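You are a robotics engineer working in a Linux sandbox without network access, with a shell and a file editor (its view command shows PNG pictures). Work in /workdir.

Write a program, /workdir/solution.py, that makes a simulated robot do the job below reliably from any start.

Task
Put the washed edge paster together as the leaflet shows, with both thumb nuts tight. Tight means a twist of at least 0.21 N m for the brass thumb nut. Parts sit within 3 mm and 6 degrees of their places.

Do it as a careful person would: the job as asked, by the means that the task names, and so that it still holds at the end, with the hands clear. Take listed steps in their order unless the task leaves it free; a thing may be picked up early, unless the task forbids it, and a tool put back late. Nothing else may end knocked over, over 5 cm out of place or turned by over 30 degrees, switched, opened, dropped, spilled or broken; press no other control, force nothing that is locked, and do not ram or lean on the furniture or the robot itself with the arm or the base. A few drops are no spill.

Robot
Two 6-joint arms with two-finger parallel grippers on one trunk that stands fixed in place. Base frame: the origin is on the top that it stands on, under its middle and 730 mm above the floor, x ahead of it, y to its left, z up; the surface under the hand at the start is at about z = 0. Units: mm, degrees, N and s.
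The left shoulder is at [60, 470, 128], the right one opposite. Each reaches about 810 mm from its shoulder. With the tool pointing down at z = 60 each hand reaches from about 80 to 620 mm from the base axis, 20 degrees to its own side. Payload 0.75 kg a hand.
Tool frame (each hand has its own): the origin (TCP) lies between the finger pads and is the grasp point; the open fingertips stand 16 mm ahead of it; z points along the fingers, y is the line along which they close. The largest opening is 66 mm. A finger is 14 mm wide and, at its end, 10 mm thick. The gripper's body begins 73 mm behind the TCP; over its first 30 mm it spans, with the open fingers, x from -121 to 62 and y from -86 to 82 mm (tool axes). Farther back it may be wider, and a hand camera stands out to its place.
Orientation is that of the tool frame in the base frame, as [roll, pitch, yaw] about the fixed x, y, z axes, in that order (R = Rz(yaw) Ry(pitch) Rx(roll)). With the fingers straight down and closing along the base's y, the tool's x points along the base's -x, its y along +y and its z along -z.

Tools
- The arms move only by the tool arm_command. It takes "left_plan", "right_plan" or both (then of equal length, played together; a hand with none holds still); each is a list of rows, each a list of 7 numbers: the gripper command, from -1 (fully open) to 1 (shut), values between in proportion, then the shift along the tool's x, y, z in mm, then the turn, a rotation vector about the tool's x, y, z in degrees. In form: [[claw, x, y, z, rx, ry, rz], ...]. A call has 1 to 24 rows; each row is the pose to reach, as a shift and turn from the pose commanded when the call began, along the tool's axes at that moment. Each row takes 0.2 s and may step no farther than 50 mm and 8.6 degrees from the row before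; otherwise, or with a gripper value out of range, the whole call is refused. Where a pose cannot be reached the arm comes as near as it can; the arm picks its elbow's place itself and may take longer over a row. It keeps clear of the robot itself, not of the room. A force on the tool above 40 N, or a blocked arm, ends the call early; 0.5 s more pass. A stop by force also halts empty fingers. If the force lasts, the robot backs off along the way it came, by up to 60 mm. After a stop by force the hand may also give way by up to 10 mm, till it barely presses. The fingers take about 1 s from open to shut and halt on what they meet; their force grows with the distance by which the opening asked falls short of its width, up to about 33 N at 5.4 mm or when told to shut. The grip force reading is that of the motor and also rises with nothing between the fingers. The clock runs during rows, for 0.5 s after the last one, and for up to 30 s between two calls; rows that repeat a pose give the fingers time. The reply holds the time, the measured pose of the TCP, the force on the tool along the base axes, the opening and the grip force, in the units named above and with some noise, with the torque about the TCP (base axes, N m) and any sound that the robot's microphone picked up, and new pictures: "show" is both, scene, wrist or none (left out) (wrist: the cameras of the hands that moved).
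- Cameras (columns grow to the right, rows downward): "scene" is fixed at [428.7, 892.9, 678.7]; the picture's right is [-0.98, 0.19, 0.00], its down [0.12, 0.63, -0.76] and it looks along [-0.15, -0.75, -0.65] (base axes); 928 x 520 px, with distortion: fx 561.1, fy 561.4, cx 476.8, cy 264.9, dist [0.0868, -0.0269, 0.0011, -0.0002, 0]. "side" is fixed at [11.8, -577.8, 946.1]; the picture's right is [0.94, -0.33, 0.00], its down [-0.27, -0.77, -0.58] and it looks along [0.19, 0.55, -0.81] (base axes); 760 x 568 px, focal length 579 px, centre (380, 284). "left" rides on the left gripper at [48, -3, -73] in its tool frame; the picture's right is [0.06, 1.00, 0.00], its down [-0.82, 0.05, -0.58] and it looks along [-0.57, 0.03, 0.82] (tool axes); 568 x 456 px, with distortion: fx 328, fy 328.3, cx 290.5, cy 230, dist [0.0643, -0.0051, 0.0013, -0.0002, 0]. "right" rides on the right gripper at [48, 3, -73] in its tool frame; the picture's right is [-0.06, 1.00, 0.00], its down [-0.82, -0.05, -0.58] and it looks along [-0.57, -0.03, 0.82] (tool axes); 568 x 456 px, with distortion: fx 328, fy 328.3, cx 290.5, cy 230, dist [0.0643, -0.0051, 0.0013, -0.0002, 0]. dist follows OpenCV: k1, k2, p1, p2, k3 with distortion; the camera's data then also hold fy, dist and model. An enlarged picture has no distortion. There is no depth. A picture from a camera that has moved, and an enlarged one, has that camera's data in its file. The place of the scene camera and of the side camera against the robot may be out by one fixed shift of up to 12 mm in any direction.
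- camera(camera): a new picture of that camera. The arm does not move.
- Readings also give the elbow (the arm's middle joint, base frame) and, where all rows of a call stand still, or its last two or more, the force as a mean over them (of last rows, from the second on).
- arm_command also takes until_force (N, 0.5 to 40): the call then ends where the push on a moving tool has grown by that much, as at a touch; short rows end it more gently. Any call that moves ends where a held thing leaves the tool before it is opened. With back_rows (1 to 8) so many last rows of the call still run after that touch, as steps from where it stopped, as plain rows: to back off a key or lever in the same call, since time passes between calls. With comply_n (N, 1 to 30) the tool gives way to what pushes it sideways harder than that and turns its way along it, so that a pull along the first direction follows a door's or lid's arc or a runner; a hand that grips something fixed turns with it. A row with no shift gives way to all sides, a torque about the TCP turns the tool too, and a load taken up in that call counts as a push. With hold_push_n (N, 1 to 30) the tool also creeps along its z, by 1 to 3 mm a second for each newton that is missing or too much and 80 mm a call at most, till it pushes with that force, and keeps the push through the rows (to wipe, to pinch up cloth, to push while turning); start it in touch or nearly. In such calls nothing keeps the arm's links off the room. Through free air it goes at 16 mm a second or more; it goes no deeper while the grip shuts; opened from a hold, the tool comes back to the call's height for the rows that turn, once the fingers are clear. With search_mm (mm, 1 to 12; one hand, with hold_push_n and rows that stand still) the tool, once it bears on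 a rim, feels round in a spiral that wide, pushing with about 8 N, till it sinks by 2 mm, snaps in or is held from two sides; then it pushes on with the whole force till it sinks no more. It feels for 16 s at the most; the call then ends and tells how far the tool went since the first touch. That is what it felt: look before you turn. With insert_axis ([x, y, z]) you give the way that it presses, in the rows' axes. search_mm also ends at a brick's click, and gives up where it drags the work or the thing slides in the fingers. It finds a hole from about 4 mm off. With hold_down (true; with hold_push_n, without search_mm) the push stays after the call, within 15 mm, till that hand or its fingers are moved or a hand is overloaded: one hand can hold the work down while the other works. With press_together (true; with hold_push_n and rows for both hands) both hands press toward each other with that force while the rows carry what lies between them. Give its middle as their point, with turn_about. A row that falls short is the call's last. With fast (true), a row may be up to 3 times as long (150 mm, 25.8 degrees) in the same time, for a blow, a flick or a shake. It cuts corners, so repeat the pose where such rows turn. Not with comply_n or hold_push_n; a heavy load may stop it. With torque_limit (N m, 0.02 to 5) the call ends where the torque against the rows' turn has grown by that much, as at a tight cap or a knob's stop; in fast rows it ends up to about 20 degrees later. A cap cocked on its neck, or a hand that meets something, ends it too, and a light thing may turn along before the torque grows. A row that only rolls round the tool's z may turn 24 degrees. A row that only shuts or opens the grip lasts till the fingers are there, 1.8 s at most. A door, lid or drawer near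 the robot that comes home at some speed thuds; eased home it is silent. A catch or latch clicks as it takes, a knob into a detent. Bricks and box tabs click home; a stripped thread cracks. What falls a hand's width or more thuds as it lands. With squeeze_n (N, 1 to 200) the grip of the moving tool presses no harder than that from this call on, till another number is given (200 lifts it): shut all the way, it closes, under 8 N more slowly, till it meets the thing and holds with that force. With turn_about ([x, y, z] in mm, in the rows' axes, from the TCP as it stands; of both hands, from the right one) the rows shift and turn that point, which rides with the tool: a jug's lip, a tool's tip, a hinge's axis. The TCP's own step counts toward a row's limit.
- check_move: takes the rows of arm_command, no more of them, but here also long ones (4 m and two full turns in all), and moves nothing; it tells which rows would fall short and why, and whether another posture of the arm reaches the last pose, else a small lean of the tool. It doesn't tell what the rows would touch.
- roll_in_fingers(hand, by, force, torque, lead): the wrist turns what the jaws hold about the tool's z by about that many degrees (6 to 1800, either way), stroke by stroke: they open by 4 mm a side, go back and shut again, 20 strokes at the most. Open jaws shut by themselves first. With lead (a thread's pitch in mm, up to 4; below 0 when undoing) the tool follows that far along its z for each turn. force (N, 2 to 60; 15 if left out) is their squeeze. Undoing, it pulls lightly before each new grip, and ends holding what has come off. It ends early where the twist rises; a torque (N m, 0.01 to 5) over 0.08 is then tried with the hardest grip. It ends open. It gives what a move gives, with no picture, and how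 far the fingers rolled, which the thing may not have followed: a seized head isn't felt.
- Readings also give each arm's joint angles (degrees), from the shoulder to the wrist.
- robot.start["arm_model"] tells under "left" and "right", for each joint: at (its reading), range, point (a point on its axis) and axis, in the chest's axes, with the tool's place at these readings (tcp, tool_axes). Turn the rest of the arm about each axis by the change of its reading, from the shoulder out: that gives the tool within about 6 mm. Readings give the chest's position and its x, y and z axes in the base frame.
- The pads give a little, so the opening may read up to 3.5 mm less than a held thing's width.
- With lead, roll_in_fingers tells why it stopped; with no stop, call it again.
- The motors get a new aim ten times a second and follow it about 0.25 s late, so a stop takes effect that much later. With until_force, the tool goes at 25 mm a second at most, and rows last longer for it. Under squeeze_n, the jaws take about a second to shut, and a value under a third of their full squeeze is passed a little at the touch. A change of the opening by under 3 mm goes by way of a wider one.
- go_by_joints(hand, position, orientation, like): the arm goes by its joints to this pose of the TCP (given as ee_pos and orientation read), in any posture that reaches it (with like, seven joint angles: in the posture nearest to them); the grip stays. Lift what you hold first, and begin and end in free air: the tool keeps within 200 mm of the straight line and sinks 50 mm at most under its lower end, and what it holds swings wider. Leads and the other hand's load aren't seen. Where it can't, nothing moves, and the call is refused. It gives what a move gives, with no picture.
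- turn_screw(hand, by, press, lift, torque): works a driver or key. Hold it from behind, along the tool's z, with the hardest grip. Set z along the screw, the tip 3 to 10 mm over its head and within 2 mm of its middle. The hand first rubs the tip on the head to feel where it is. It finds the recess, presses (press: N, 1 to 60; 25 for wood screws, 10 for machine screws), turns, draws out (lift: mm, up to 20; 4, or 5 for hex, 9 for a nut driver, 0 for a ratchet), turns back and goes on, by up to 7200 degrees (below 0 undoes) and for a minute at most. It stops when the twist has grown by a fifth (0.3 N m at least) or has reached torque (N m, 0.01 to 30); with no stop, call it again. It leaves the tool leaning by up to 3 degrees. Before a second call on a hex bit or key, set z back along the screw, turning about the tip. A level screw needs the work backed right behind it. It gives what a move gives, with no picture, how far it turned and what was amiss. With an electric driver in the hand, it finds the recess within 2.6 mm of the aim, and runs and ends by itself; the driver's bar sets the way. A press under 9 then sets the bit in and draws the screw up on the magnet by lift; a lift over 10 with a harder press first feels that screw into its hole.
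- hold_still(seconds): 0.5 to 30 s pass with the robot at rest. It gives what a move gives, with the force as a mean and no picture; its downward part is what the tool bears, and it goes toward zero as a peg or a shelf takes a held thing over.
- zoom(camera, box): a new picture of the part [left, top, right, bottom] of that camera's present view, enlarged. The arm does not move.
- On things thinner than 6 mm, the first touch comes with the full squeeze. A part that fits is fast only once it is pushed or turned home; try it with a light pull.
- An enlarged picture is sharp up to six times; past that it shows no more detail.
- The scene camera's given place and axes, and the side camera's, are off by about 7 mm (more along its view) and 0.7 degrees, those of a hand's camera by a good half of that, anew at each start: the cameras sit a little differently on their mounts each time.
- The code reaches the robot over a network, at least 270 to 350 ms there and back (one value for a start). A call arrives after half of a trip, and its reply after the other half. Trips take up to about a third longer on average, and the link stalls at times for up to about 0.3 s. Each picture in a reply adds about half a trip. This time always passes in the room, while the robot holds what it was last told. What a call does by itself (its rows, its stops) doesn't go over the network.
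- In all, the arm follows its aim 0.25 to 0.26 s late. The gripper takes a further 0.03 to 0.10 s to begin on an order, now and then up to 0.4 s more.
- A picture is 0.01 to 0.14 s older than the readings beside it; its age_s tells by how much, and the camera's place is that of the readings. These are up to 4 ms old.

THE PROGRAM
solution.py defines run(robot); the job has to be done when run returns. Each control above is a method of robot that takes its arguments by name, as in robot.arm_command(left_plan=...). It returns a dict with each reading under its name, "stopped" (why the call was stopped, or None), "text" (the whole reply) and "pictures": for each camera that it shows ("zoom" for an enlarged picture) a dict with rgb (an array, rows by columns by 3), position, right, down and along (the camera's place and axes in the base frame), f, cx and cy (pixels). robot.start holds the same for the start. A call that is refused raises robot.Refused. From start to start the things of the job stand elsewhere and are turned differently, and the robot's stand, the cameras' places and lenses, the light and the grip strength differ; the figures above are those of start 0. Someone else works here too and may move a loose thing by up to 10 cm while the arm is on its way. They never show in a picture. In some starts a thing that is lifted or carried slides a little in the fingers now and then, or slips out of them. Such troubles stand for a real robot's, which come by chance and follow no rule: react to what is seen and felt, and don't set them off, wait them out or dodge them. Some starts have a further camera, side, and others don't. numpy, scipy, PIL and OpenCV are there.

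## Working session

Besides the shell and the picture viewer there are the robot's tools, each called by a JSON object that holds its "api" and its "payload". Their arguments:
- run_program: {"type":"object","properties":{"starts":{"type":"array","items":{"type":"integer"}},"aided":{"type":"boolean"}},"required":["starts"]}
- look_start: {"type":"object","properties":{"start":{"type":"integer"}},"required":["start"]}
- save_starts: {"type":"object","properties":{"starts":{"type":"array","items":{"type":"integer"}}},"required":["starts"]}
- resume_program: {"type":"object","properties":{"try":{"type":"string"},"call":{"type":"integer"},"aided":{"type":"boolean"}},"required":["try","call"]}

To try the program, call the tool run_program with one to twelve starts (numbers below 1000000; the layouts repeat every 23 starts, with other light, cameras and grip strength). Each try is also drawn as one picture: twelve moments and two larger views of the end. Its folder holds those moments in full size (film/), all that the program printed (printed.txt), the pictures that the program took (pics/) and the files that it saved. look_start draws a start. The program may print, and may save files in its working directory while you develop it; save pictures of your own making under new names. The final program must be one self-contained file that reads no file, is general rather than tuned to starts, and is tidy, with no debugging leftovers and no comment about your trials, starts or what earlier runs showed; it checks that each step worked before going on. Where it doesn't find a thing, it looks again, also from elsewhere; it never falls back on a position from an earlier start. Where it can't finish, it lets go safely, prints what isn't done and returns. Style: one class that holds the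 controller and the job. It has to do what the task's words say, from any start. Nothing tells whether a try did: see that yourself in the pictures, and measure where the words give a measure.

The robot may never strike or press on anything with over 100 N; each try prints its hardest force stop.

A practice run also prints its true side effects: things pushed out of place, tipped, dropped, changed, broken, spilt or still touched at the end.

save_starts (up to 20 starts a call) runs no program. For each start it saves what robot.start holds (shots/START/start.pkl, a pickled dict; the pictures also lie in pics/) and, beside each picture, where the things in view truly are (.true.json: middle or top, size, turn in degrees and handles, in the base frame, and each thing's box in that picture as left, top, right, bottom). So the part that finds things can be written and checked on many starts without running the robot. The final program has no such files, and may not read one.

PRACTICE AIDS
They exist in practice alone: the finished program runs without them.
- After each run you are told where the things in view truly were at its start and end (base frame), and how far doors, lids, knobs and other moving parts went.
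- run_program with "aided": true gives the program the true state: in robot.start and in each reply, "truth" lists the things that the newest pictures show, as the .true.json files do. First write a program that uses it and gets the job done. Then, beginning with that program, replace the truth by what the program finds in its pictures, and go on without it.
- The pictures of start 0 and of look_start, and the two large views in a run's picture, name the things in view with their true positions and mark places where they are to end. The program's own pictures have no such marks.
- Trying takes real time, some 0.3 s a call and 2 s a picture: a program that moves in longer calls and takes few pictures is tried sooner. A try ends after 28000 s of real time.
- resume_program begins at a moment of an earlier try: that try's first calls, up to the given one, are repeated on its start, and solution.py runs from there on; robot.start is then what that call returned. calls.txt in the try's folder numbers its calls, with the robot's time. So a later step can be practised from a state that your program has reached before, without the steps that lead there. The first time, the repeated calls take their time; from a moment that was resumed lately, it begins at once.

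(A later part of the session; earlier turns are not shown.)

```bash
cd /workdir; cat src/c_models.py src/d_arm.py
```

```text
# ---------------------------------------------------------------- the edge paster and what stands around it

def frame_shape():
    """Origin under the middle of the base plate; x to the right and y to the rear, seen from the label."""
    parts = [block((-105, 105), (-80, 80), (0, 14), "green", 3.0)]

    def wall(xs, ys, top, rounding=0.4):
        parts.append(block(xs, ys, (13.99, top), "green", rounding))

    for side in (-1, 1):
        def across(*values):
            return [side * value for value in values]

        wall(across(71.85, 84.15), (19.9, 41.7), 93, 1.0)
        wall(across(71.85, 84.15), (-25.7, -3.9), 93, 1.0)
        wall(across(71.85, 84.15), (-25.7, 41.7), 34, 1.0)
        parts.append(peg(78 * side, 31, [(92.99, 4), (117.8, 4), (119, 3)], "steel"))
        parts.append(peg(78 * side, -15, [(92.99, 3), (99.8, 3), (101.8, 2)], "steel"))
        wall(across(46.6, 50.6), (-10, 26), 22)
        wall((-30, 30), np.add(8, across(28.1, 32)), 22)
        wall(across(40.6, 45.6), (42.2, 67.6), 26)
        for xs, ys in (((40.5, 44.5), (-73.4, -22.7)), ((53.6, 57.6), (-73.4, -22.7)),
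                       ((40.5, 57.6), (-73.4, -69.6)), ((40.5, 57.6), (-26.6, -22.7))):
            wall(across(*xs), ys, 26)
    wall((-45.6, 45.6), (62.6, 67.6), 26)
    wall((-30, 30), (39.9, 43.4), 22)
    return make_shape(parts, spacing=1.5)


def bearing_shape(colour, floor, height):
    parts = [block((-13, 13), (-11.1, 11.1), (0, floor), colour)]
    for side in (-1, 1):
        cheek = [(5.5, floor - 0.01), (11.1, floor - 0.01), (11.1, height), (7.2, height), (5.5, height - 1.7)]
        parts.append(solid([(x, side * y, z) for x in (-13, 13) for y, z in cheek], colour))
        flange = [(8.3, 0), (13, 0), (13, height), (6.8, height), (6.8, 3)]
        parts += [solid([(end * x, side * y, z) for y in (11.09, 16) for x, z in flange], colour) for end in (-1, 1)]
    return make_shape(parts, spacing=0.5)


def roller_shape(radius, knob):
    parts = [drum([(-94, 5), (101 if knob else 94, 5)], "steel", 16),
             drum([(-64, 6.5), (-62, 8), (62, 8), (64, 6.5)], "steel"),
             drum([(-38, radius - 0.7), (-37.3, radius), (37.3, radius), (38, radius - 0.7)], "steel", 36)]
    if knob:
        parts.append(drum([(100, 24.6), (101.3, 25.9), (112.7, 25.9), (114, 24.6)], "red", 36))
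    return make_shape(parts)


def rounded_outline(half_x, half_y, radius, z):
    corner = circle(radius, 16)
    return np.array([(sx * (half_x - radius) + corner[k % 16, 0], sy * (half_y - radius) + corner[k % 16, 1], z)
                     for first, (sx, sy) in enumerate(((1, 1), (-1, 1), (-1, -1), (1, -1)))
                     for k in range(4 * first, 4 * first + 5)])


def trough_shape():
    return make_shape([solid(np.vstack([rounded_outline(46, 27.5, 2.5, z) for z in (0, 26)]), "white", 0.6)])


def keeper_shape():
    holes = [(np.c_[circle(4.6, 24) + (0, y), np.full(24, z)], "steel") for y in (-23, 23) for z in (0, 12)]
    return make_shape([block((-11, 11), (-36, 36), (0, 12), "steel", 0.3)], holes, 0.7)


def nut_shape():
    parts = [peg(0, 0, [(5.5, 13.75), (17, 13.75)], "gold", 24), peg(0, 0, [(0, 8.5), (5.51, 8.5)], "gold", 24)]
    return make_shape(parts, [(np.c_[circle(4.25, 24), np.full(24, z)], "gold") for z in (0, 17)], 0.5)


def wiper_shape():
    return make_shape([block((-40, 40), (0, 10), (0, 75), "red", 0.5), block((-40, 40), (0, 18), (0, 14), "red", 0.5),
                       block((-37, 37), (-17.5, 0.01), (35, 39), "red", 0.5)])


def feed_table_shape():
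    legs = [block((45 * side, 53 * side), (-27, 15), (0, 56), "gold", 0.5) for side in (-1, 1)]
    return make_shape([block((-53, 53), (-27, 27), (50, 56), "gold", 0.5),
                       block((-4, 4), (-27, 11), (50, 78), "gold", 0.5)] + legs)


def cradle_shape():
    parts = [block((-75, 75), (-62, 62), (0, 8.5), "wood", 0.3)]
    for xs in ((-57.5, -47.5), (47.5, 57.5)):
        parts.append(block(xs, (-59, 59), (8.49, 26), "wood"))
        parts += [block(xs, ys, (25.99, 36), "wood") for ys in ((-59, -46), (-27, -12), (12, 27), (46, 59))]
    return make_shape(parts, spacing=1.5)


def leaflet_shape():
    board = [(x, y, z) for x in (-210, 210) for y, z in ((-96.5, 3), (-93, 0), (46.5, 262), (43, 265))]
    return make_shape([solid(board, "paper"), block((-175, 175), (-90, 96), (0, 4))], spacing=3.0, coarse=15.0)


def open_tips_shape():
    """The outline of the wide open fingertips, exact as the hand's own camera sees it."""
    corners = ((8.5, 33.1, 16), (-1.4, 32.6, 16), (-1.4, 33.1, 16), (18.1, 52, -30), (-16.3, 36.3, -30))
    shape = make_shape([solid([(x, side * y, z) for x, y, z in corners], "black") for side in (-1, 1)], spacing=0.5)
    shape.edge = Record(**{name: rows[shape.edge.point[:, 2] > -29] for name, rows in vars(shape.edge).items()})
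    return shape


def finger_solids(opening, sections):
    """A solid for each finger; sections lists (z, the span in x, the span in y from the pad outward)."""
    return [solid([(x, side * (opening / 2 + y), z) for z, xs, ys in sections for x in xs for y in ys])
            for side in (-1, 1)]


@functools.lru_cache(maxsize=None)
def finger_shape(opening):
    """Both fingers as the hand's camera sees them, opened by a whole number of millimetres."""
    front = ((FINGERTIP, (-1.5, 8.5), (0, 1.2)), (-30, (-18, 18.1), (3.4, 19)), (-44, (-25, 21), (4.5, 23)))
    root = ((-44, (-25, 25.5), (5.5, 26.5)), (-59, (-27, 27), (6.5, 26.5)), (-74, (-22, 22), (7, 26.5)))
    return make_shape(finger_solids(opening, front) + finger_solids(opening, root))


@functools.lru_cache(maxsize=None)
def hand_shape(opening):
    rail = [(a * x, b * y, z) for x, y in ((22, 80), (31, 15)) for a in (-1, 1) for b in (-1, 1) for z in (-74, -108)]
    housing = ((-121, -102), (-100, -89), (-28, -103), (-28, -125), (-118, -138))
    camera = ((52, -68), (30, -76), (30, -86), (53, -92), (64, -81))
    finger = ((FINGERTIP, (-7, 8.5), (0, 10)), (-47, (-26, 27), (4.7, 26.5)), (-74, (-22, 22), (6.5, 26.5)))
    return make_shape(finger_solids(opening, finger) + [
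        solid(rail), solid([(x, y, z) for x, z in housing for y in (-23, 23)]),
        solid([(x, y, z) for x, z in camera for y in (-10, 10)]), block((-34, 34), (-42, 42), (-235, -108))],
        coarse=6.0)


def grasps_round(point, axis, width, bite=6.0, cost=0.0, across=2.5):
    """Grasps that close along the axis on the point, from every side; the fingertips pass it by bite."""
    side = np.roll(axis, 1)
    level = np.eye(4)
    level[:3] = np.c_[np.cross(axis, side), axis, side, point]
    return [(level @ turn(Y, angle) @ turn(Z, flip) @ shift(-across, 0, bite - FINGERTIP), width, cost)
            for angle in range(0, 360, 10) for flip in (0, 180)]


def resting_poses(shape, centre, twins):
    """The different ways in which a shape with this centre of mass can lie on the table, upright first."""
    planes, downs, rests = faces_and_edges(shape.corners)[0], [], []
    for plane in planes[np.argsort(planes[:, 2])]:
        down, height = plane[:3], plane[:3] @ centre + plane[3]
        stable = (planes[:, :3] @ (centre - height * down) + planes[:, 3]).max() < 1e-3
        if stable and height > -60 and all((twins[:, :3, :3] @ down @ other).max() < 0.985 for other in downs):
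            axis = np.cross(down, -Z) if abs(down[2]) < 0.9999 else X
            downs.append(down)
            rests.append(shift(z=-plane[3]) @ turn(unit(axis), np.degrees(np.arccos(np.clip(-down[2], -1, 1)))))
    return rests


def make_kind(name, shape, colour, centre=(0, 0, 0), grasps=(), twins=(np.eye(4),), round_about=None, mark=None,
              yaws=None):
    """twins are the turns that lay the part onto itself; round_about is the axis of a round part; mark is a
    point amid its colour."""
    kind = Record(name=name, shape=shape, colour=colour, twins=np.array(twins), round_about=round_about, yaws=yaws,
                  centre=np.array(centre, float), mark=np.array(mark or centre, float), rests=[np.eye(4)])
    if grasps:
        kind.grasps, kind.widths, kind.costs = (np.array(column) for column in zip(*grasps))
        kind.rests = resting_poses(shape, kind.centre, kind.twins)
    return kind


def make_thing(kind, pose):
    """One thing on the table. seat is its place in the frame once it is there; done, that it was seen to sit right."""
    return Record(kind=kind, pose=pose, seat=None, done=False, tight=False)


FINGERTIP, PAD_MIDDLE = 16.0, 2.5
HALF_TURNS = [np.eye(4), turn(Z, 180)]
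ROLLS = [turn(X, angle) for angle in range(0, 360, 10)]

FRAME = make_kind("frame", frame_shape(), "green", (0, 0, 14))
CRADLE = make_kind("cradle", cradle_shape(), "wood", (0, 0, 9), twins=HALF_TURNS)
LEAFLET = make_kind("leaflet", leaflet_shape(), "paper", (0, -82, 30), yaws=(-110, -70))
TROUGH = make_kind(
    "trough", trough_shape(), "white", (0, 0, 10),
    grasps_round((0, 0, 20), Y, 55) + grasps_round((15, 0, 11), Y, 55, 5, 2.0)
    + grasps_round((0, 25, 13), Z, 26, 7, 3.0), HALF_TURNS)
BRASS_BEARING = make_kind(
    "brass bearing", bearing_shape("gold", 12.5, 24), "gold", (0, 0, 11),
    grasps_round((0, 0, 9), X, 26, 5) + grasps_round((9, 0, 12), Y, 32, 5, 3.0), HALF_TURNS)
BLUE_BEARING = make_kind(
    "blue bearing", bearing_shape("blue", 22.5, 34), "blue", (0, 0, 15),
    grasps_round((0, 0, 19), X, 26, 5) + grasps_round((0, 10, 27), X, 26, 5, 1.0)
    + grasps_round((9, 0, 17), Y, 32, 5, 3.0), HALF_TURNS)
STEEL_ROLLER = make_kind(
    "steel roller", roller_shape(18, True), "red", (10, 0, 0),
    grasps_round((10, 0, 0), Y, 36, 7.5) + grasps_round((28, 0, 0), Y, 36, 7.5, 2.0)
    + grasps_round((-12, 0, 0), Y, 36, 7.5, 3.0) + grasps_round((51, 0, 0), Y, 16, 7, 5.0), ROLLS, X, (107, 0, 0))
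RUBBER_ROLLER = make_kind(
    "rubber roller", roller_shape(15, False), "steel", (0, 0, 0),
    grasps_round((0, 0, 0), Y, 30, 8) + grasps_round((28, 0, 0), Y, 30, 8, 2.0) + grasps_round((51, 0, 0), Y, 16, 7, 5.0),
    [half @ roll for half in HALF_TURNS for roll in ROLLS], X)
KEEPER = make_kind(
    "keeper plate", keeper_shape(), "steel", (0, 0, 6),
    grasps_round((0, 0, 6), X, 22, 3) + grasps_round((0, 22, 8), X, 22, 3, 3.0) + grasps_round((2, 10, 6), Z, 12, 4, 3.0),
    HALF_TURNS + [shift(z=12) @ turn(axis, 180) for axis in (X, Y)])
NUT = make_kind(
    "thumb nut", nut_shape(), "gold", (0, 0, 10),
    grasps_round((0, 0, 11), X, 27.5, 5, across=0.0) + grasps_round((0, 0, 7.5), X, 27.5, 3.5, 3.0, 0.0),
    [turn(Z, angle) for angle in range(0, 360, 15)], Z)
FEED_TABLE = make_kind(
    "feed table", feed_table_shape(), "gold", (0, -3, 43),
    grasps_round((0, -5, 66), X, 8, 7) + grasps_round((0, -18, 68), X, 8, 6, 2.0)
    + [grasp for side in (-1, 1) for grasp in grasps_round((49 * side, -12, 25), X, 8, 6, 3.0)
       + grasps_round((35 * side, 0, 53), Y, 54, 6, 3.0)])
WIPER = make_kind(
    "wiper", wiper_shape(), "red", (0, 5, 34),
    grasps_round((0, 5, 64), Y, 10, 8) + [
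        grasp for side in (-1, 1) for grasp in grasps_round((22 * side, 5, 64), Y, 10, 8, 2.0)
        + grasps_round((18 * side, -10, 37), Z, 4, 4, 3.0) + grasps_round((18 * side, 15.5, 7), Z, 14, 3, 3.0)])

# The leaflet's steps: the part, its places in the frame, and the height of its origin where it first meets the frame.
STEPS = [(TROUGH, [(0, 8, 14)], 22),
         (BRASS_BEARING, [(-78, 8, 34), (78, 8, 34)], 93),
         (STEEL_ROLLER, [(0, 8, 51.5)], 64),
         (BLUE_BEARING, [(-78, 8, 58), (78, 8, 58)], 93),
         (RUBBER_ROLLER, [(0, 8, 85.5)], 98),
         (KEEPER, [(-78, 8, 93), (78, 8, 93)], 119),
         (NUT, [(-78, 31, 112), (78, 31, 112)], 119),
         (FEED_TABLE, [(0, -42, 14)], 26),
         (WIPER, [(0, 44, 14)], 26)]
# A nut drops to its place above, and is screwed down from there onto the keeper plate.
KEEPER_TOP, THREAD_PITCH, TIGHT = 105.0, 1.5, 0.21
# How many there are of each kind, in the order in which they are best told apart.
STOCK = [(LEAFLET, 1), (CRADLE, 1), (FEED_TABLE, 1), (WIPER, 1), (STEEL_ROLLER, 1), (BLUE_BEARING, 2), (NUT, 2),
         (BRASS_BEARING, 2), (TROUGH, 1), (RUBBER_ROLLER, 1), (KEEPER, 2)]

PEDESTAL = make_shape([peg(0, 0, [(-128, 112), (-112, 112)], sides=8), peg(0, 0, [(-112, 76), (-45, 76)], sides=12),
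                       peg(0, 0, [(-45, 62), (35, 55)], sides=12), block((-215, -60), (-55, 55), (-128, -60))],
                      coarse=12.0)
UPPER_ARM = make_shape([block((-22, 22), (-22, 22), (30, 290)), block((-30, 85), (-48, 48), (270, 330))], coarse=12.0)
MAST = make_shape([peg(0, 0, [(0, 49), (58, 49)], sides=12), peg(0, 0, [(58, 35), (95, 35)], sides=12),
                   solid([(x + a, b, z) for x, z in ((-10, 95), (-145, 600)) for a, b in circle(28, 8)])], coarse=12.0)
# Until the leaflet has been found, the hands keep out of the space where it may stand.
BACK_OF_TABLE = make_shape([solid([(x, y, z) for y in (-450, 450) for x, z in ((440, 0), (570, 275), (800, 275), (800, 0))])],
                           coarse=15.0)
OPEN_TIPS = open_tips_shape()


# ---------------------------------------------------------------- the arms

LINKS = (((0, 0, 0), Z), ((0, 0, 0), Y), ((59.55, 0, 300), Y), ((0, 0, 300), Z), ((0, 0, 0), Y), ((0, 0, 0), Z))
HAND_LENGTH = 199.7
LOWEST = np.array([-150.0, -80.0, 24.0, -110.0, 15.0, -168.0])
HIGHEST = np.array([150.0, 68.5, 168.0, 110.0, 122.0, 168.0])
# How far each hidden error may be: the joints' zeros, the shoulder's pose, the hand's pose on the wrist.
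ERROR_SIZES = np.array([2.0, 1.0, 1.3, 3.0, 1.6, 2.6, 4, 4, 2, 0.3, 0.3, 0.1, 1.5, 1.5, 1.5, 0.3, 0.3, 0.3])
FRAME_DOUBT = np.diag([15.0, 15.0, 0, 0, 0, 3.0])[:, [0, 1, 5]]


def link_poses(shoulder, joints):
    poses = [shoulder]
    for (offset, axis), angle in zip(LINKS, joints):
        link = turn(axis, angle)
        link[:3, 3] = offset
        poses.append(poses[-1] @ link)
    return poses[1:]


def tool_pose(shoulder, joints):
    return link_poses(shoulder, joints)[-1] @ shift(z=HAND_LENGTH)


def solve_joints(shoulder, tools):
    """The joint angles, elbow up, for any stack of tool poses. Out of reach, the elbow comes out straight."""
    local = inv(shoulder) @ tools
    x, y, z = np.moveaxis(local[..., :3, 3] - HAND_LENGTH * local[..., :3, 2], -1, 0)
    upper, fore, crook = np.hypot(59.55, 300), 300.0, np.arctan2(59.55, 300)
    bend = np.arccos(np.clip((x * x + y * y + z * z - upper ** 2 - fore ** 2) / (2 * upper * fore), -1, 1))
    waist = np.arctan2(y, x)
    lift = np.arctan2(np.hypot(x, y), z) - np.arctan2(fore * np.sin(bend), upper + fore * np.cos(bend))
    cos, sin = np.cos([waist, lift + bend])[..., None], np.sin([waist, lift + bend])[..., None]
    outward = cos[0] * local[..., 0, :3] + sin[0] * local[..., 1, :3]
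    row_x = cos[1] * outward - sin[1] * local[..., 2, :3]
    row_y = cos[0] * local[..., 1, :3] - sin[0] * local[..., 0, :3]
    row_z = sin[1] * outward + cos[1] * local[..., 2, :3]
    return np.degrees(np.stack([waist, lift - crook, bend + crook, np.arctan2(row_y[..., 2], row_x[..., 2]),
                                np.arccos(np.clip(row_z[..., 2], -1, 1)),
                                np.arctan2(row_z[..., 1], -row_z[..., 0])], axis=-1))


def tool_effects(shoulder, joints, point):
    """How a point of the tool shifts (mm) and the tool turns for a degree of each joint (6 x 6, base axes)."""
    poses = link_poses(shoulder, joints)
    axes = np.array([pose[:3, :3] @ axis for pose, (_, axis) in zip(poses, LINKS)])
    arms = carry(poses[-1], point + HAND_LENGTH * Z) - np.array([pose[:3, 3] for pose in poses])
    return np.c_[np.radians(np.cross(axes, arms)), axes].T


def read_joints(reply, hand, shoulder):
    """The joint readings, which come in tenths of a degree, sharpened by the reading of the tool's place."""
    mirror = -1 if hand == "left" else 1
    joints = np.delete(reply[hand + "_joint angles"], 2) * (mirror, 1, 1, mirror, 1, mirror)
    effects = tool_effects(shoulder, joints, np.zeros(3))[:3]
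    miss = reply[hand + "_ee_pos"] - tool_pose(shoulder, joints)[:3, 3]
    return joints + effects.T @ np.linalg.solve(effects @ effects.T + 8 * np.eye(3), miss)


def gravity_sag(joints):
    """By how many degrees the soft joints hang below their aim."""
    upper, fore = np.sin(np.radians([joints[1] + 11, joints[1] + joints[2]]))
    return np.array([0, 0.9 * upper + 0.63 * fore, 0.47 * fore, 0, 0, 0])


def friction_lag(joints):
    """By how many degrees, at the least, friction holds the joints back."""
    return 0.42 * np.abs(gravity_sag(joints)) + (0.08, 0.2, 0.19, 0.13, 0.15, 0.14)


def make_arm(hand, start):
    """An arm as its readings have it (drawn_...) and as it truly stands (shoulder, zeros, tip, mount)."""
    chest = shift(*start["chest position"]).round()
    shoulder = chest @ shift(*start["arm_model"][hand]["point"][1])
    joints = read_joints(start, hand, shoulder)
    mount = inv(tool_pose(shoulder, joints)) @ camera_pose(start["pictures"][hand])
    arm = Record(hand=hand, drawn_shoulder=shoulder, drawn_mount=mount, mount=mount,
                 lens=make_view(start["pictures"][hand]),
                 reading=joints, intent=joints, aim=joints - gravity_sag(joints), leaning=np.zeros(6), adrift=True,
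                 claw=-1.0, opening=start[hand + "_opening"], load=None)
    return with_errors(arm, np.zeros(len(ERROR_SIZES)))


def with_errors(arm, errors):
    sizes = errors * ERROR_SIZES
    arm.errors, arm.zeros = errors, sizes[:6]
    arm.shoulder, arm.tip = arm.drawn_shoulder @ from_step(sizes[6:12]), from_step(sizes[12:])
    return arm


def tool_at(arm, joints):
    """Where the tool truly is at these joint readings."""
    return tool_pose(arm.shoulder, joints + arm.zeros) @ arm.tip


def joints_for(arm, tools):
    return solve_joints(arm.shoulder, tools @ inv(arm.tip)) - arm.zeros


def strain(arm, joints):
    """A cost that grows near the joints' limits and is infinite beyond them."""
    room = np.minimum(joints - LOWEST, HIGHEST - joints)
    room[..., 2] = np.minimum(room[..., 2], joints[..., 2] + arm.zeros[2] - LOWEST[2])
    cost = np.exp(-np.maximum(room, 0) / (5, 2, 11, 25, 6, 5)) @ (1, 1, 3, 1, 1, 1)
    return np.where(room.min(axis=-1) < 0, np.inf, cost)


def lean_into_reach(arm, tool, most=40.0):
    """Joints that bring the TCP there with the hand tipped toward the shoulder as little as may be, or None."""
    joints = joints_for(arm, tool)
    if np.isfinite(strain(arm, joints)):
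        return joints
    x, y = unit(tool[:2, 3] - arm.shoulder[:2, 3])
    leans = Rotation.from_rotvec(np.radians(np.arange(0.1, most, 0.1))[:, None] * (y, -x, 0)).as_matrix()
    tools = np.repeat(tool[None], len(leans), axis=0)
    tools[:, :3, :3] = leans @ tool[:3, :3]
    joints = joints_for(arm, tools)
    within = np.flatnonzero(np.isfinite(strain(arm, joints)))
    return joints[within[0]] if len(within) else None


def fine_step(arm, tool, point):
    """Joints that bring a point of the tool to where this pose has it.

    The three heavy joints cannot make a small step well, least of all backward: the others make up for them."""
    goal = lean_into_reach(arm, tool)
    if goal is None:
        return None
    change, effects = goal - arm.reading, tool_effects(arm.shoulder, arm.reading + arm.zeros, point)
    levers, weighted = np.linalg.norm(effects[:3], axis=0), effects * np.c_[[5, 5, 1.3, 2.5, 2.5, 2.5]]
    wanted, free = weighted @ change, np.ones(6, bool)
    for _ in range(3):
        free[:3] &= (np.abs(change) * levers > np.where(change * arm.leaning < 0, 2.0, 0.6))[:3]
        change = np.zeros(6)
        change[free] = np.linalg.lstsq(weighted[:, free], wanted, rcond=1e-2)[0]
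    return arm.reading + change


def frame_in_camera(arm, errors, joints, frame):
    trial = with_errors(Record(**vars(arm)), errors)
    return inv(tool_at(trial, joints) @ trial.mount) @ frame


def error_effects(arms, arm, joints, frame):
    """The step of the frame, as this arm's camera sees it, for each hidden error of the arms and of its own place."""
    back = inv(frame_in_camera(arm, arm.errors, joints, frame))
    own = np.array([to_step(back @ frame_in_camera(arm, arm.errors + nudge, joints, frame)) / 0.01
                    for nudge in 0.01 * np.eye(len(arm.errors))]).T
    return np.hstack([own * (other is arm) for other in arms] + [FRAME_DOUBT])


def fit_errors(arms, sightings, frame):
    """Find the hidden errors that explain all sightings of the frame. Gives its pose, and their covariance."""
    floor = np.diag([0.4, 0.4, 0.5, 0.12, 0.12, 0.12]) ** 2
    for _ in range(3):
        pull = -np.concatenate([arm.errors for arm in arms] + [np.zeros(3)])
        stiffness = np.eye(len(pull))
        for arm, joints, seen, covariance in sightings:
            effects = error_effects(arms, arm, joints, frame)
            miss = to_step(inv(frame_in_camera(arm, arm.errors, joints, frame)) @ seen)
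            weight = np.linalg.inv(covariance + floor)
            stiffness, pull = stiffness + effects.T @ weight @ effects, pull + effects.T @ weight @ miss
        step = np.linalg.solve(stiffness, pull)
        for arm, change in zip(arms, np.split(step[:-3], len(arms))):
            with_errors(arm, arm.errors + change)
        frame = frame @ from_step(FRAME_DOUBT @ step[-3:])
    return frame, np.linalg.inv(stiffness)
```

```bash
cd /workdir; cat src/e_plan.py src/f_find.py
```

```text
# ---------------------------------------------------------------- planning

WIDE_OPEN, NUT_OPENING = 66, 42
CRUISE_HEIGHT = 140.0


def raised(pose, height):
    return shift(z=height) @ pose


def lowest_point(shape, pose):
    return (shape.corners @ pose[2, :3]).min() + pose[2, 3]


def highest_point(shape, pose):
    return (shape.corners @ pose[2, :3]).max() + pose[2, 3]


def gap_to(obstacles, shape, pose, far=30.0):
    return min([gap_between(shape, pose, *obstacle, far) for obstacle in obstacles], default=far)


def own_gap(arm, joints, shape, pose):
    """The gap between a shape that this arm carries and its own upper arm."""
    return gap_between(shape, pose, UPPER_ARM, link_poses(arm.shoulder, joints + arm.zeros)[1])


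def ways_to_hold(kind, pose):
    """The grasps that come from above and keep off the table: their indices, their twins' and the tool's poses."""
    tools = pose @ kind.twins[:, None] @ kind.grasps
    tilts = np.degrees(np.arccos(np.clip(-tools[..., 2, 2], -1, 1)))
    twins, grasps = np.nonzero((tilts < 67) & (np.abs(tools[..., 2, 1]) < 0.45))
    tools = tools[twins, grasps]
    floor = np.array([lowest_point(hand_shape(approach_opening(kind, grasp)), tool)
                      for grasp, tool in zip(grasps, tools)])
    costs = (tilts[twins, grasps] / 30) ** 2 + (tools[:, 2, 1] / 0.2) ** 2 + np.exp(-floor / 1.0) + (
        0.5 * kind.costs[grasps])
    keep = floor > 0.3
    return Record(grasps=grasps[keep], twins=twins[keep], tools=tools[keep], costs=costs[keep])


def approach_opening(kind, grasp):
    return int(np.clip(kind.widths[grasp] + 14, 26, WIDE_OPEN))


def release_opening(kind, grasp):
    return int(max(kind.widths[grasp] + 5, 18))


def reach_costs(arm, tools, stroke):
    """The strain of holding the tool there and of lifting it straight up by stroke."""
    return (strain(arm, joints_for(arm, tools)) + strain(arm, joints_for(arm, shift(z=stroke) @ tools))) / 2


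def room_cost(arm, tool, opening, obstacles, least):
    """A cost for coming down on this tool pose near the obstacles; infinite where the gap falls under least."""
    hand, gap = hand_shape(opening), 30.0
    for height in (0, 12, 30, 60, 100):
        joints = lean_into_reach(arm, raised(tool, height))
        if joints is None:
            return np.inf
        pose = tool_at(arm, joints)
        gap = min(gap, gap_to(obstacles, hand, pose, 15.0), own_gap(arm, joints, hand, pose) - 15)
        if gap < least:
            return np.inf
    return 1.5 * np.exp(-(gap - least) / 3)


def make_stop(arm, kind, pose, obstacles, stroke=10.0, seat=False):
    """A place where an arm may take or leave a part, with the cost of each way to hold it there."""
    ways = ways_to_hold(kind, pose)
    return Record(arm=arm, kind=kind, pose=pose, obstacles=obstacles, seat=seat, ways=ways, known={}, stroke=stroke,
                  bounds=ways.costs + reach_costs(arm, ways.tools, stroke))


def best_way(stop, grasp):
    """The least cost of this grasp at the stop, and the pose of the part (one of its twins) that goes with it."""
    if grasp not in stop.known:
        kind, best = stop.kind, (np.inf, None)
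        opening = (release_opening if stop.seat else approach_opening)(kind, grasp)
        rows = np.flatnonzero(stop.ways.grasps == grasp)
        if gap_between(hand_shape(release_opening(kind, grasp)), kind.grasps[grasp], kind.shape, np.eye(4)) > 0.8:
            for row in rows[np.argsort(stop.bounds[rows])]:
                if stop.bounds[row] >= best[0]:
                    break
                cost = stop.bounds[row] + room_cost(stop.arm, stop.ways.tools[row], opening, stop.obstacles,
                                                    0.7 if stop.seat else 2.0)
                if cost < best[0]:
                    best = cost, stop.pose @ kind.twins[stop.ways.twins[row]]
        stop.known[grasp] = best
    return stop.known[grasp]


def least_bounds(stop):
    bounds = np.full(len(stop.kind.grasps), np.inf)
    np.minimum.at(bounds, stop.ways.grasps, stop.bounds)
    return bounds


def best_move(source, target):
    """The best grasp to take a part from one stop to another with the same arm, or None."""
    bounds, best = least_bounds(source) + least_bounds(target), None
    for grasp in np.argsort(bounds):
        if bounds[grasp] >= (best.cost if best else np.inf):
            break
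        take_cost, take = best_way(source, grasp)
        leave_cost, leave = best_way(target, grasp) if take is not None else (np.inf, None)
        if take_cost + leave_cost < (best.cost if best else np.inf):
            best = Record(arm=source.arm, grasp=grasp, take=take, leave=leave, cost=take_cost + leave_cost,
                          source=source, target=target)
    return best


def grasp_costs(stop):
    return np.array([best_way(stop, grasp)[0] if np.isfinite(bound) else np.inf
                     for grasp, bound in enumerate(least_bounds(stop))])


def free_spots(kind, obstacles):
    """Places on the table between the arms where the part may be put down."""
    spots = np.array([(x, y, 0.0) for x in range(70, 520, 30) for y in range(-330, 331, 30)])
    room = np.full(len(spots), 60.0)
    for shape, pose in obstacles:
        for height in (3, 20):
            room = np.minimum(room, -depth_inside(shape, carry(inv(pose), spots + height * Z)))
    return spots[room > min(np.sort(kind.shape.high - kind.shape.low)[1] / 2 + 15, 50)]


def righting_rests(kind, pose):
    """The ways to lie on the table, one move from this pose, that are the fewest further moves from upright."""
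    holds = [set(ways_to_hold(kind, rest).grasps) for rest in kind.rests]
    here, level = set(ways_to_hold(kind, pose).grasps), [0]
    for _ in kind.rests:
        near = [kind.rests[k] for k in level if len(holds[k] & here) > 1]
        if near:
            return near
        level = [k for k, hold in enumerate(holds) if any(len(hold & holds[j]) > 1 for j in level)]
    return []


def relay_moves(sources, targets, obstacles, rests):
    """The first move of the best way by a stop on the table, for a change of hand or of the side that is up.

    Without targets, the best move to any stop with one of these rests."""
    kind = sources[0].kind
    first, last = ([grasp_costs(stop) for stop in stops] for stops in (sources, targets))
    spots, options = free_spots(kind, obstacles), []
    places = np.array([shift(*spot) @ turn(Z, yaw) for spot in spots for yaw in range(0, 360, 20)])
    for rest in rests:
        rest = shift(*-carry(rest, kind.centre) * (1, 1, 0)) @ rest
        ways = ways_to_hold(kind, rest)
        totals = np.full((2, len(places)), np.inf)
        for total, stops, costs in zip(totals, (sources, targets), (first, last)):
            for stop, cost in zip(stops, costs):
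                there = cost[ways.grasps] + ways.costs
                rows = [row for row in np.argsort(there)[:40] if np.isfinite(there[row])]
                if rows:
                    reach = reach_costs(stop.arm, places[:, None] @ ways.tools[rows], 10.0)
                    np.minimum(total, (there[rows] + reach).min(axis=1), out=total)
        bounds = (totals.sum(axis=0) if targets else totals[0]) + carry(rest, kind.centre)[2] / 40
        options += [(bounds[i], places[i] @ rest) for i in np.argsort(bounds)[:600] if np.isfinite(bounds[i])]
    best, tried = None, 0
    for bound, pose in sorted(options, key=lambda option: option[0]):
        if best and (bound >= best.cost or tried > 12):
            break
        gap = gap_to(obstacles, kind.shape, pose)
        if gap < 14:
            continue
        tried += 1
        stops = [make_stop(source.arm, kind, pose, obstacles) for source in sources]
        there = cheapest(best_move(source, stop) for source, stop in zip(sources, stops))
        onward = there
        if there and targets:
            onward = cheapest(best_move(stop, target) for stop, target in zip(stops, targets))
        if onward:
            there.cost += onward.cost + 2 * np.exp(-(gap - 14) / 6)
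            best = cheapest([best, there])
    return best


def cheapest(moves):
    return min((move for move in moves if move), key=lambda move: move.cost, default=None)


def between(start, end, step=6.0):
    count = int(np.abs(end - start).max() / step) + 1
    return [start + (end - start) * (k + 1) / count for k in range(count)]


def paced(arm, path, pace):
    """The path cut into rows of at most pace mm and 7.5 degrees, starting and ending gently."""
    tools = [tool_pose(arm.drawn_shoulder, joints) for joints in path]
    steps = np.array([to_step(inv(a) @ b) for a, b in zip(tools, tools[1:])])
    lengths = np.maximum(np.linalg.norm(steps[:, :3], axis=1) / pace, np.linalg.norm(steps[:, 3:], axis=1) / 7.5)
    lengths[0] = max(lengths[0], 0.5)
    along = np.r_[0, np.cumsum(lengths + 1e-6)]
    speeds = np.ones(int(along[-1]) + (3 if along[-1] > 3 else 1))
    if along[-1] > 3:
        speeds[[0, 1, -2, -1]] = 0.3, 0.7, 0.7, 0.3
    marks = np.r_[0, np.cumsum(speeds)] * along[-1] / speeds.sum()
    return np.transpose([np.interp(marks, along, column) for column in path.T])


def carried_shapes(arm, joints):
    tool = tool_at(arm, joints)
    shapes = [(hand_shape(round(arm.opening)), tool)]
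    return shapes + [(arm.load.kind.shape, tool @ arm.load.in_hand)] if arm.load else shapes


def underside(arm, joints):
    return min(lowest_point(*carried) for carried in carried_shapes(arm, joints))


def climb(arm, joints, height):
    """A path straight up from these joints until the hand and its load are all above this height."""
    path, tool = [joints], tool_at(arm, joints)
    for rise in np.arange(10.0, 400.0, 10.0):
        if underside(arm, path[-1]) >= height:
            break
        higher = lean_into_reach(arm, raised(tool, rise))
        if higher is None:
            break
        path.append(higher)
    return path


def path_gap(arm, path, obstacles):
    return min(min(gap_to(obstacles, *carried), own_gap(arm, joints, *carried), underside(arm, joints) - 90)
               for joints in path for carried in carried_shapes(arm, joints))


def find_route(arm, goal, obstacles):
    """A path of joint angles to the goal: up, across above everything on the table, and down."""
    routes = []
    for height, tuck in ((0, 0), (CRUISE_HEIGHT, 0), (180, 0), (180, 0.4), (230, 0.8)):
        up, down = climb(arm, arm.reading, height), climb(arm, goal, height)[::-1]
        corners = [up[-1]] + [end + tuck * (TUCKED - end) * (0, 1, 1, 1, 1, 0) for end in (up[-1], down[0])] + [down[0]]
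        across = [joints for start, end in zip(corners, corners[1:]) if np.any(start != end)
                  for joints in between(start, end)]
        gap = path_gap(arm, [up[-1]] + across, obstacles)
        routes.append((gap, up[1:] + across + down[1:]))
        if gap >= (16 if height else 28):
            return routes[-1][1]
    gap, route = max(routes, key=lambda option: option[0])
    if gap < 4:
        raise RuntimeError(f"the {arm.hand} hand finds no free way")
    return route


TUCKED = np.array([0.0, -20.0, 100.0, 0.0, 90.0, 0.0])


def looking_postures(arm, targets, distances, slants):
    """All postures on a grid that put a target in the free, upper middle of the hand's picture, and their tools."""
    tools = np.array([turn(Z, bearing) @ turn(Y, slant) @ shift(z=distance) @ DOWN @ turn(Z, roll) @ turn(X, -14)
                      for distance, slant in itertools.product(distances, slants)
                      for bearing in range(0, 360 if slant else 1, 30) for roll in range(0, 360, 30)]) @ inv(arm.mount)
    tools = np.concatenate([shift(*target) @ tools for target in targets])
    joints = joints_for(arm, tools)
    keep = (strain(arm, joints) < 0.9) & (tools[:, 2, 2] < -0.5) & (tools[:, 2, 3] > 175)
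    return joints[keep], tools[keep]


def first_free(arm, postures, obstacles):
    """The first of these postures in which the open hand is well clear of everything, or None."""
    hand = hand_shape(WIDE_OPEN)
    for joints in postures:
        tool = tool_at(arm, joints)
        if gap_to(obstacles, hand, tool) > 25 and own_gap(arm, joints, hand, tool) > 25:
            return joints
    return None


def sight(arm, cameras, places):
    """How well, from 0 to 1, the hand's camera shows each place from each of these poses."""
    fingers = cv2.dilate(outline_mask(arm.lens, finger_shape(WIDE_OPEN), inv(arm.mount)), np.ones((31, 31)))
    seen = np.float32((places - cameras[:, None, :3, 3]) @ cameras[:, :3, :3])
    pixels = project(arm.lens, seen)
    return (in_picture(arm.lens, pixels, 15) & (sample(fingers, pixels) == 0)) * np.minimum(
        460 / np.linalg.norm(seen, axis=2), 1) ** 4


def next_view(arm, places, wanted, distance, obstacles):
    """The posture that shows most of what is still wanted at the places, or None if little is to be gained."""
    rng = np.random.default_rng(0)
    places, wanted = places[wanted > 0.2], wanted[wanted > 0.2]
    if not len(places):
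        return None
    postures, tools = looking_postures(arm, rng.permutation(places)[:25], (distance,), (0, 22))
    if not len(postures):
        return None
    gain = np.minimum(sight(arm, tools @ arm.mount, places), wanted).sum(axis=1)
    merit = gain / (1 + strain(arm, postures) / 2 + np.abs(postures - arm.reading).max(axis=1) / 400)
    return first_free(arm, [postures[k] for k in np.argsort(-merit)[:200] if gain[k] > 4], obstacles)


TABLE = np.array([(x, y, 15.0) for x in range(0, 601, 30) for y in range(-630, 631, 30)])


# ---------------------------------------------------------------- finding things

def place_shot(shot):
    """Work out, by what is known of the arm now, from where a picture was taken."""
    shot.tool = tool_at(shot.arm, shot.joints)
    shot.camera, shot.fingers = shot.tool @ shot.arm.mount, (finger_shape(shot.opening), shot.tool, 1.0)
    return shot


def edge_field(view, blur):
    """The direction of the edges near each pixel, as a doubled angle."""
    slope_x, slope_y = slopes_of(view)
    field = cv2.merge([(slope_x ** 2 - slope_y ** 2).sum(axis=2), 2 * (slope_x * slope_y).sum(axis=2)])
    field /= (slope_x ** 2 + slope_y ** 2).sum(axis=2, keepdims=True) + 0.025 ** 2
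    return cv2.GaussianBlur(field, (0, 0), blur) * max(1.0, blur / 1.5)


def covered_pixels(shot, screens):
    mask = np.zeros(shot.view.size[::-1], np.uint8)
    for shape, pose, *_ in screens:
        mask |= outline_mask(shot.view, shape, inv(shot.camera) @ pose)
    return cv2.dilate(mask, np.ones((5, 5))) > 0


def make_clues(shot, kind, tolerance, screens):
    """What a picture tells about where a thing of this kind may be."""
    view = shot.view
    scale = view.focal[0] / shot.camera[2, 3]
    blur, width = max(1.5, tolerance * scale), min(np.sort(kind.shape.high - kind.shape.low)[1], 60)
    free, tint = ~covered_pixels(shot, [shot.fingers] + screens), colour_mask(view, kind.colour)

    def square(millimetres):
        return np.ones((int(millimetres * scale) | 1,) * 2)

    if kind.colour in GREYS:
        blobs = (np.linalg.norm(edge_field(view, 1.0), axis=2) > 0.4) & (cv2.erode(tint * free, square(6)) > 0.3)
        blobs = cv2.erode(cv2.morphologyEx(np.uint8(blobs), cv2.MORPH_CLOSE, square(1.2 * width)), square(width / 2))
    else:
        blobs = cv2.morphologyEx(np.uint8((tint > 0.5) & free), cv2.MORPH_CLOSE, square(width))
        blobs = cv2.morphologyEx(blobs, cv2.MORPH_OPEN, square(7))
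    return Record(view=view, back=inv(shot.camera), blur=blur, blobs=blobs, free=free,
                  field=np.dstack([edge_field(view, blur), free]).astype(np.float32),
                  tint=cv2.GaussianBlur(tint, (0, 0), blur / 2))


def seed_groups(clues, height, spacing):
    """Groups of places at this height where most pictures show a blob, each with the pictures that show it best."""
    grid = np.stack(np.meshgrid(np.arange(-40, 680, spacing), np.arange(-700, 700, spacing), [height]), -1)[:, :, 0]
    sights, votes = np.zeros((2, len(clues)) + grid.shape[:2], np.float32)
    for clue, sight, vote in zip(clues, sights, votes):
        seen = carry(clue.back, grid)
        pixels = project(clue.view, seen).round().astype(int)
        inside = in_picture(clue.view, pixels) & (np.linalg.norm(seen, axis=-1) < 650)
        columns, rows = pixels[inside].T
        sight[inside] = clue.free[rows, columns] * (400 / np.linalg.norm(seen[inside], axis=1)) ** 2
        vote[inside] = sight[inside] * clue.blobs[rows, columns]
    count, labels = cv2.connectedComponents((votes.sum(axis=0) > 0.5 * sights.sum(axis=0) + 0.1).astype(np.uint8))
    for label in range(1, count):
        group = labels == label
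        worth = votes[:, group].sum(axis=1)
        if group.sum() > 3:
            yield grid[group], [clues[k] for k in np.argsort(-worth)[:3] if worth[k] > 0]


def match_places(clue, kind, pose, offsets):
    """How well the picture shows the kind in this pose, shifted by each offset, and how much of it is in view."""
    edges = visible_edges(clue.view, kind.shape, clue.back @ pose, most=60, whole=True)
    if len(edges.index) < 10:
        return np.zeros((2, len(offsets)))
    seen = np.float32(carry(clue.back @ pose, edges.point)) + np.float32(offsets @ clue.back[:3, :3].T)[:, None]
    pixels = project(clue.view, seen)
    field = sample(clue.field, pixels)
    x, y = edges.normal.T
    own = edges.colour == kind.colour
    inner, beyond = (sample(clue.tint, pixels + k * clue.blur * edges.normal) for k in (-1.3, 1.3))
    score = np.minimum(field[..., 0] * (x * x - y * y) + field[..., 1] * 2 * x * y, 1.0) * (1 - 0.7 * own * (1 - inner))
    if kind.colour not in GREYS:
        score = np.where(own & edges.outer, (score + inner) / 2 - beyond, score)
    shown = in_picture(clue.view, pixels) * field[..., 2]
    return np.array([(score * shown).mean(axis=1), shown.mean(axis=1)])


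def propose(shots, kind, rests, screens):
    """Rough poses, the likeliest first, in which a thing of this kind may lie in the pictures."""
    tolerance = max(2.0, kind.shape.radius / 22)
    clues, proposals = [make_clues(shot, kind, tolerance, screens) for shot in shots], []
    for rest in rests:
        mark = carry(rest, kind.mark)
        alike = (np.abs(rest[2, :3] @ kind.twins[:, :3, :3] - rest[2, :3]).max(axis=1) < 0.01).sum()
        yaws = np.arange(*(kind.yaws or (0, 360 / alike)), np.degrees(2 * tolerance / kind.shape.radius))
        for places, best_clues in seed_groups(clues, mark[2], 1.6 * tolerance):
            middle, best = places.mean(axis=0), Record(score=0.2)
            for yaw in yaws:
                pose = shift(*middle) @ turn(Z, yaw) @ shift(*-mark) @ rest
                total, shown = sum(match_places(clue, kind, pose, places - middle) for clue in best_clues)
                score = total / (shown + 0.3)
                if score.max() > best.score:
                    best = Record(score=score.max(), pose=shift(*places[np.argmax(score)] - middle) @ pose)
            if best.score > 0.2:
                proposals.append(best)
    return sorted(proposals, key=lambda proposal: -proposal.score)


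def resting_spread(kind, pose, millimetres, degrees, lift):
    """The spread of a thing that lies on the table. A roller may also rest on something, up to about lift higher."""
    level = inv(pose) @ shift(*carry(pose, kind.centre))
    if kind.round_about is X:
        level = level @ turn(Z, yaw_of(pose))
        return spread_of((millimetres, millimetres, lift), (0.1, lift / 2, degrees), level)
    return spread_of((millimetres, millimetres, 0.7), (0.4, 0.4, degrees), level)


def confirm(shots, kind, pose, screens):
    """Fit a proposal to the pictures that show it best."""
    views = [(shot.view, shot.camera, [shot.fingers] + screens) for shot in shots]
    worth = []
    for view, camera, blocking in views:
        back = inv(camera)
        edges = visible_edges(view, kind.shape, back @ pose, [(s, back @ p, m) for s, p, m in blocking[:1]], 2000)
        worth.append(edges.outer.sum() / np.linalg.norm(camera[:3, 3] - pose[:3, 3]) ** 2)
    size = max(2.5, kind.shape.radius / 30)
    spread = resting_spread(kind, pose, size, np.degrees(1.3 * size / kind.shape.radius), 8.0)
    fit = fit_shape([views[k] for k in np.argsort(worth)[::-1][:3]], kind.shape, pose, spread, most=250)
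    fit.quality = (fit.support + fit.outer_support) / 2 * min(1.0, fit.count / 150) ** 0.5
    return fit


def find_kind(shots, kind, screens, thorough):
    """The best fit of a thing of this kind in the pictures, or None. Unless thorough, a clear upright one will do."""
    fits, behind = [], [screen for screen in screens if screen[0] is not CRADLE.shape]
    for rests in (kind.rests[:1], kind.rests[1:]):
        if rests and (thorough or not fits or fits[0].quality < 0.6):
            fits += [confirm(shots, kind, proposal.pose, screens)
                     for proposal in propose(shots, kind, rests, behind)[:3 + len(rests)]]
            fits.sort(key=lambda fit: -fit.quality)
    print(f"  {kind.name}:", *(f"{fit.quality:.2f}@{fit.pose[:3, 3].round()}" for fit in fits[:3]))
    return fits[0] if fits and fits[0].quality > (0.55 if kind.colour in GREYS else 0.42) else None
```

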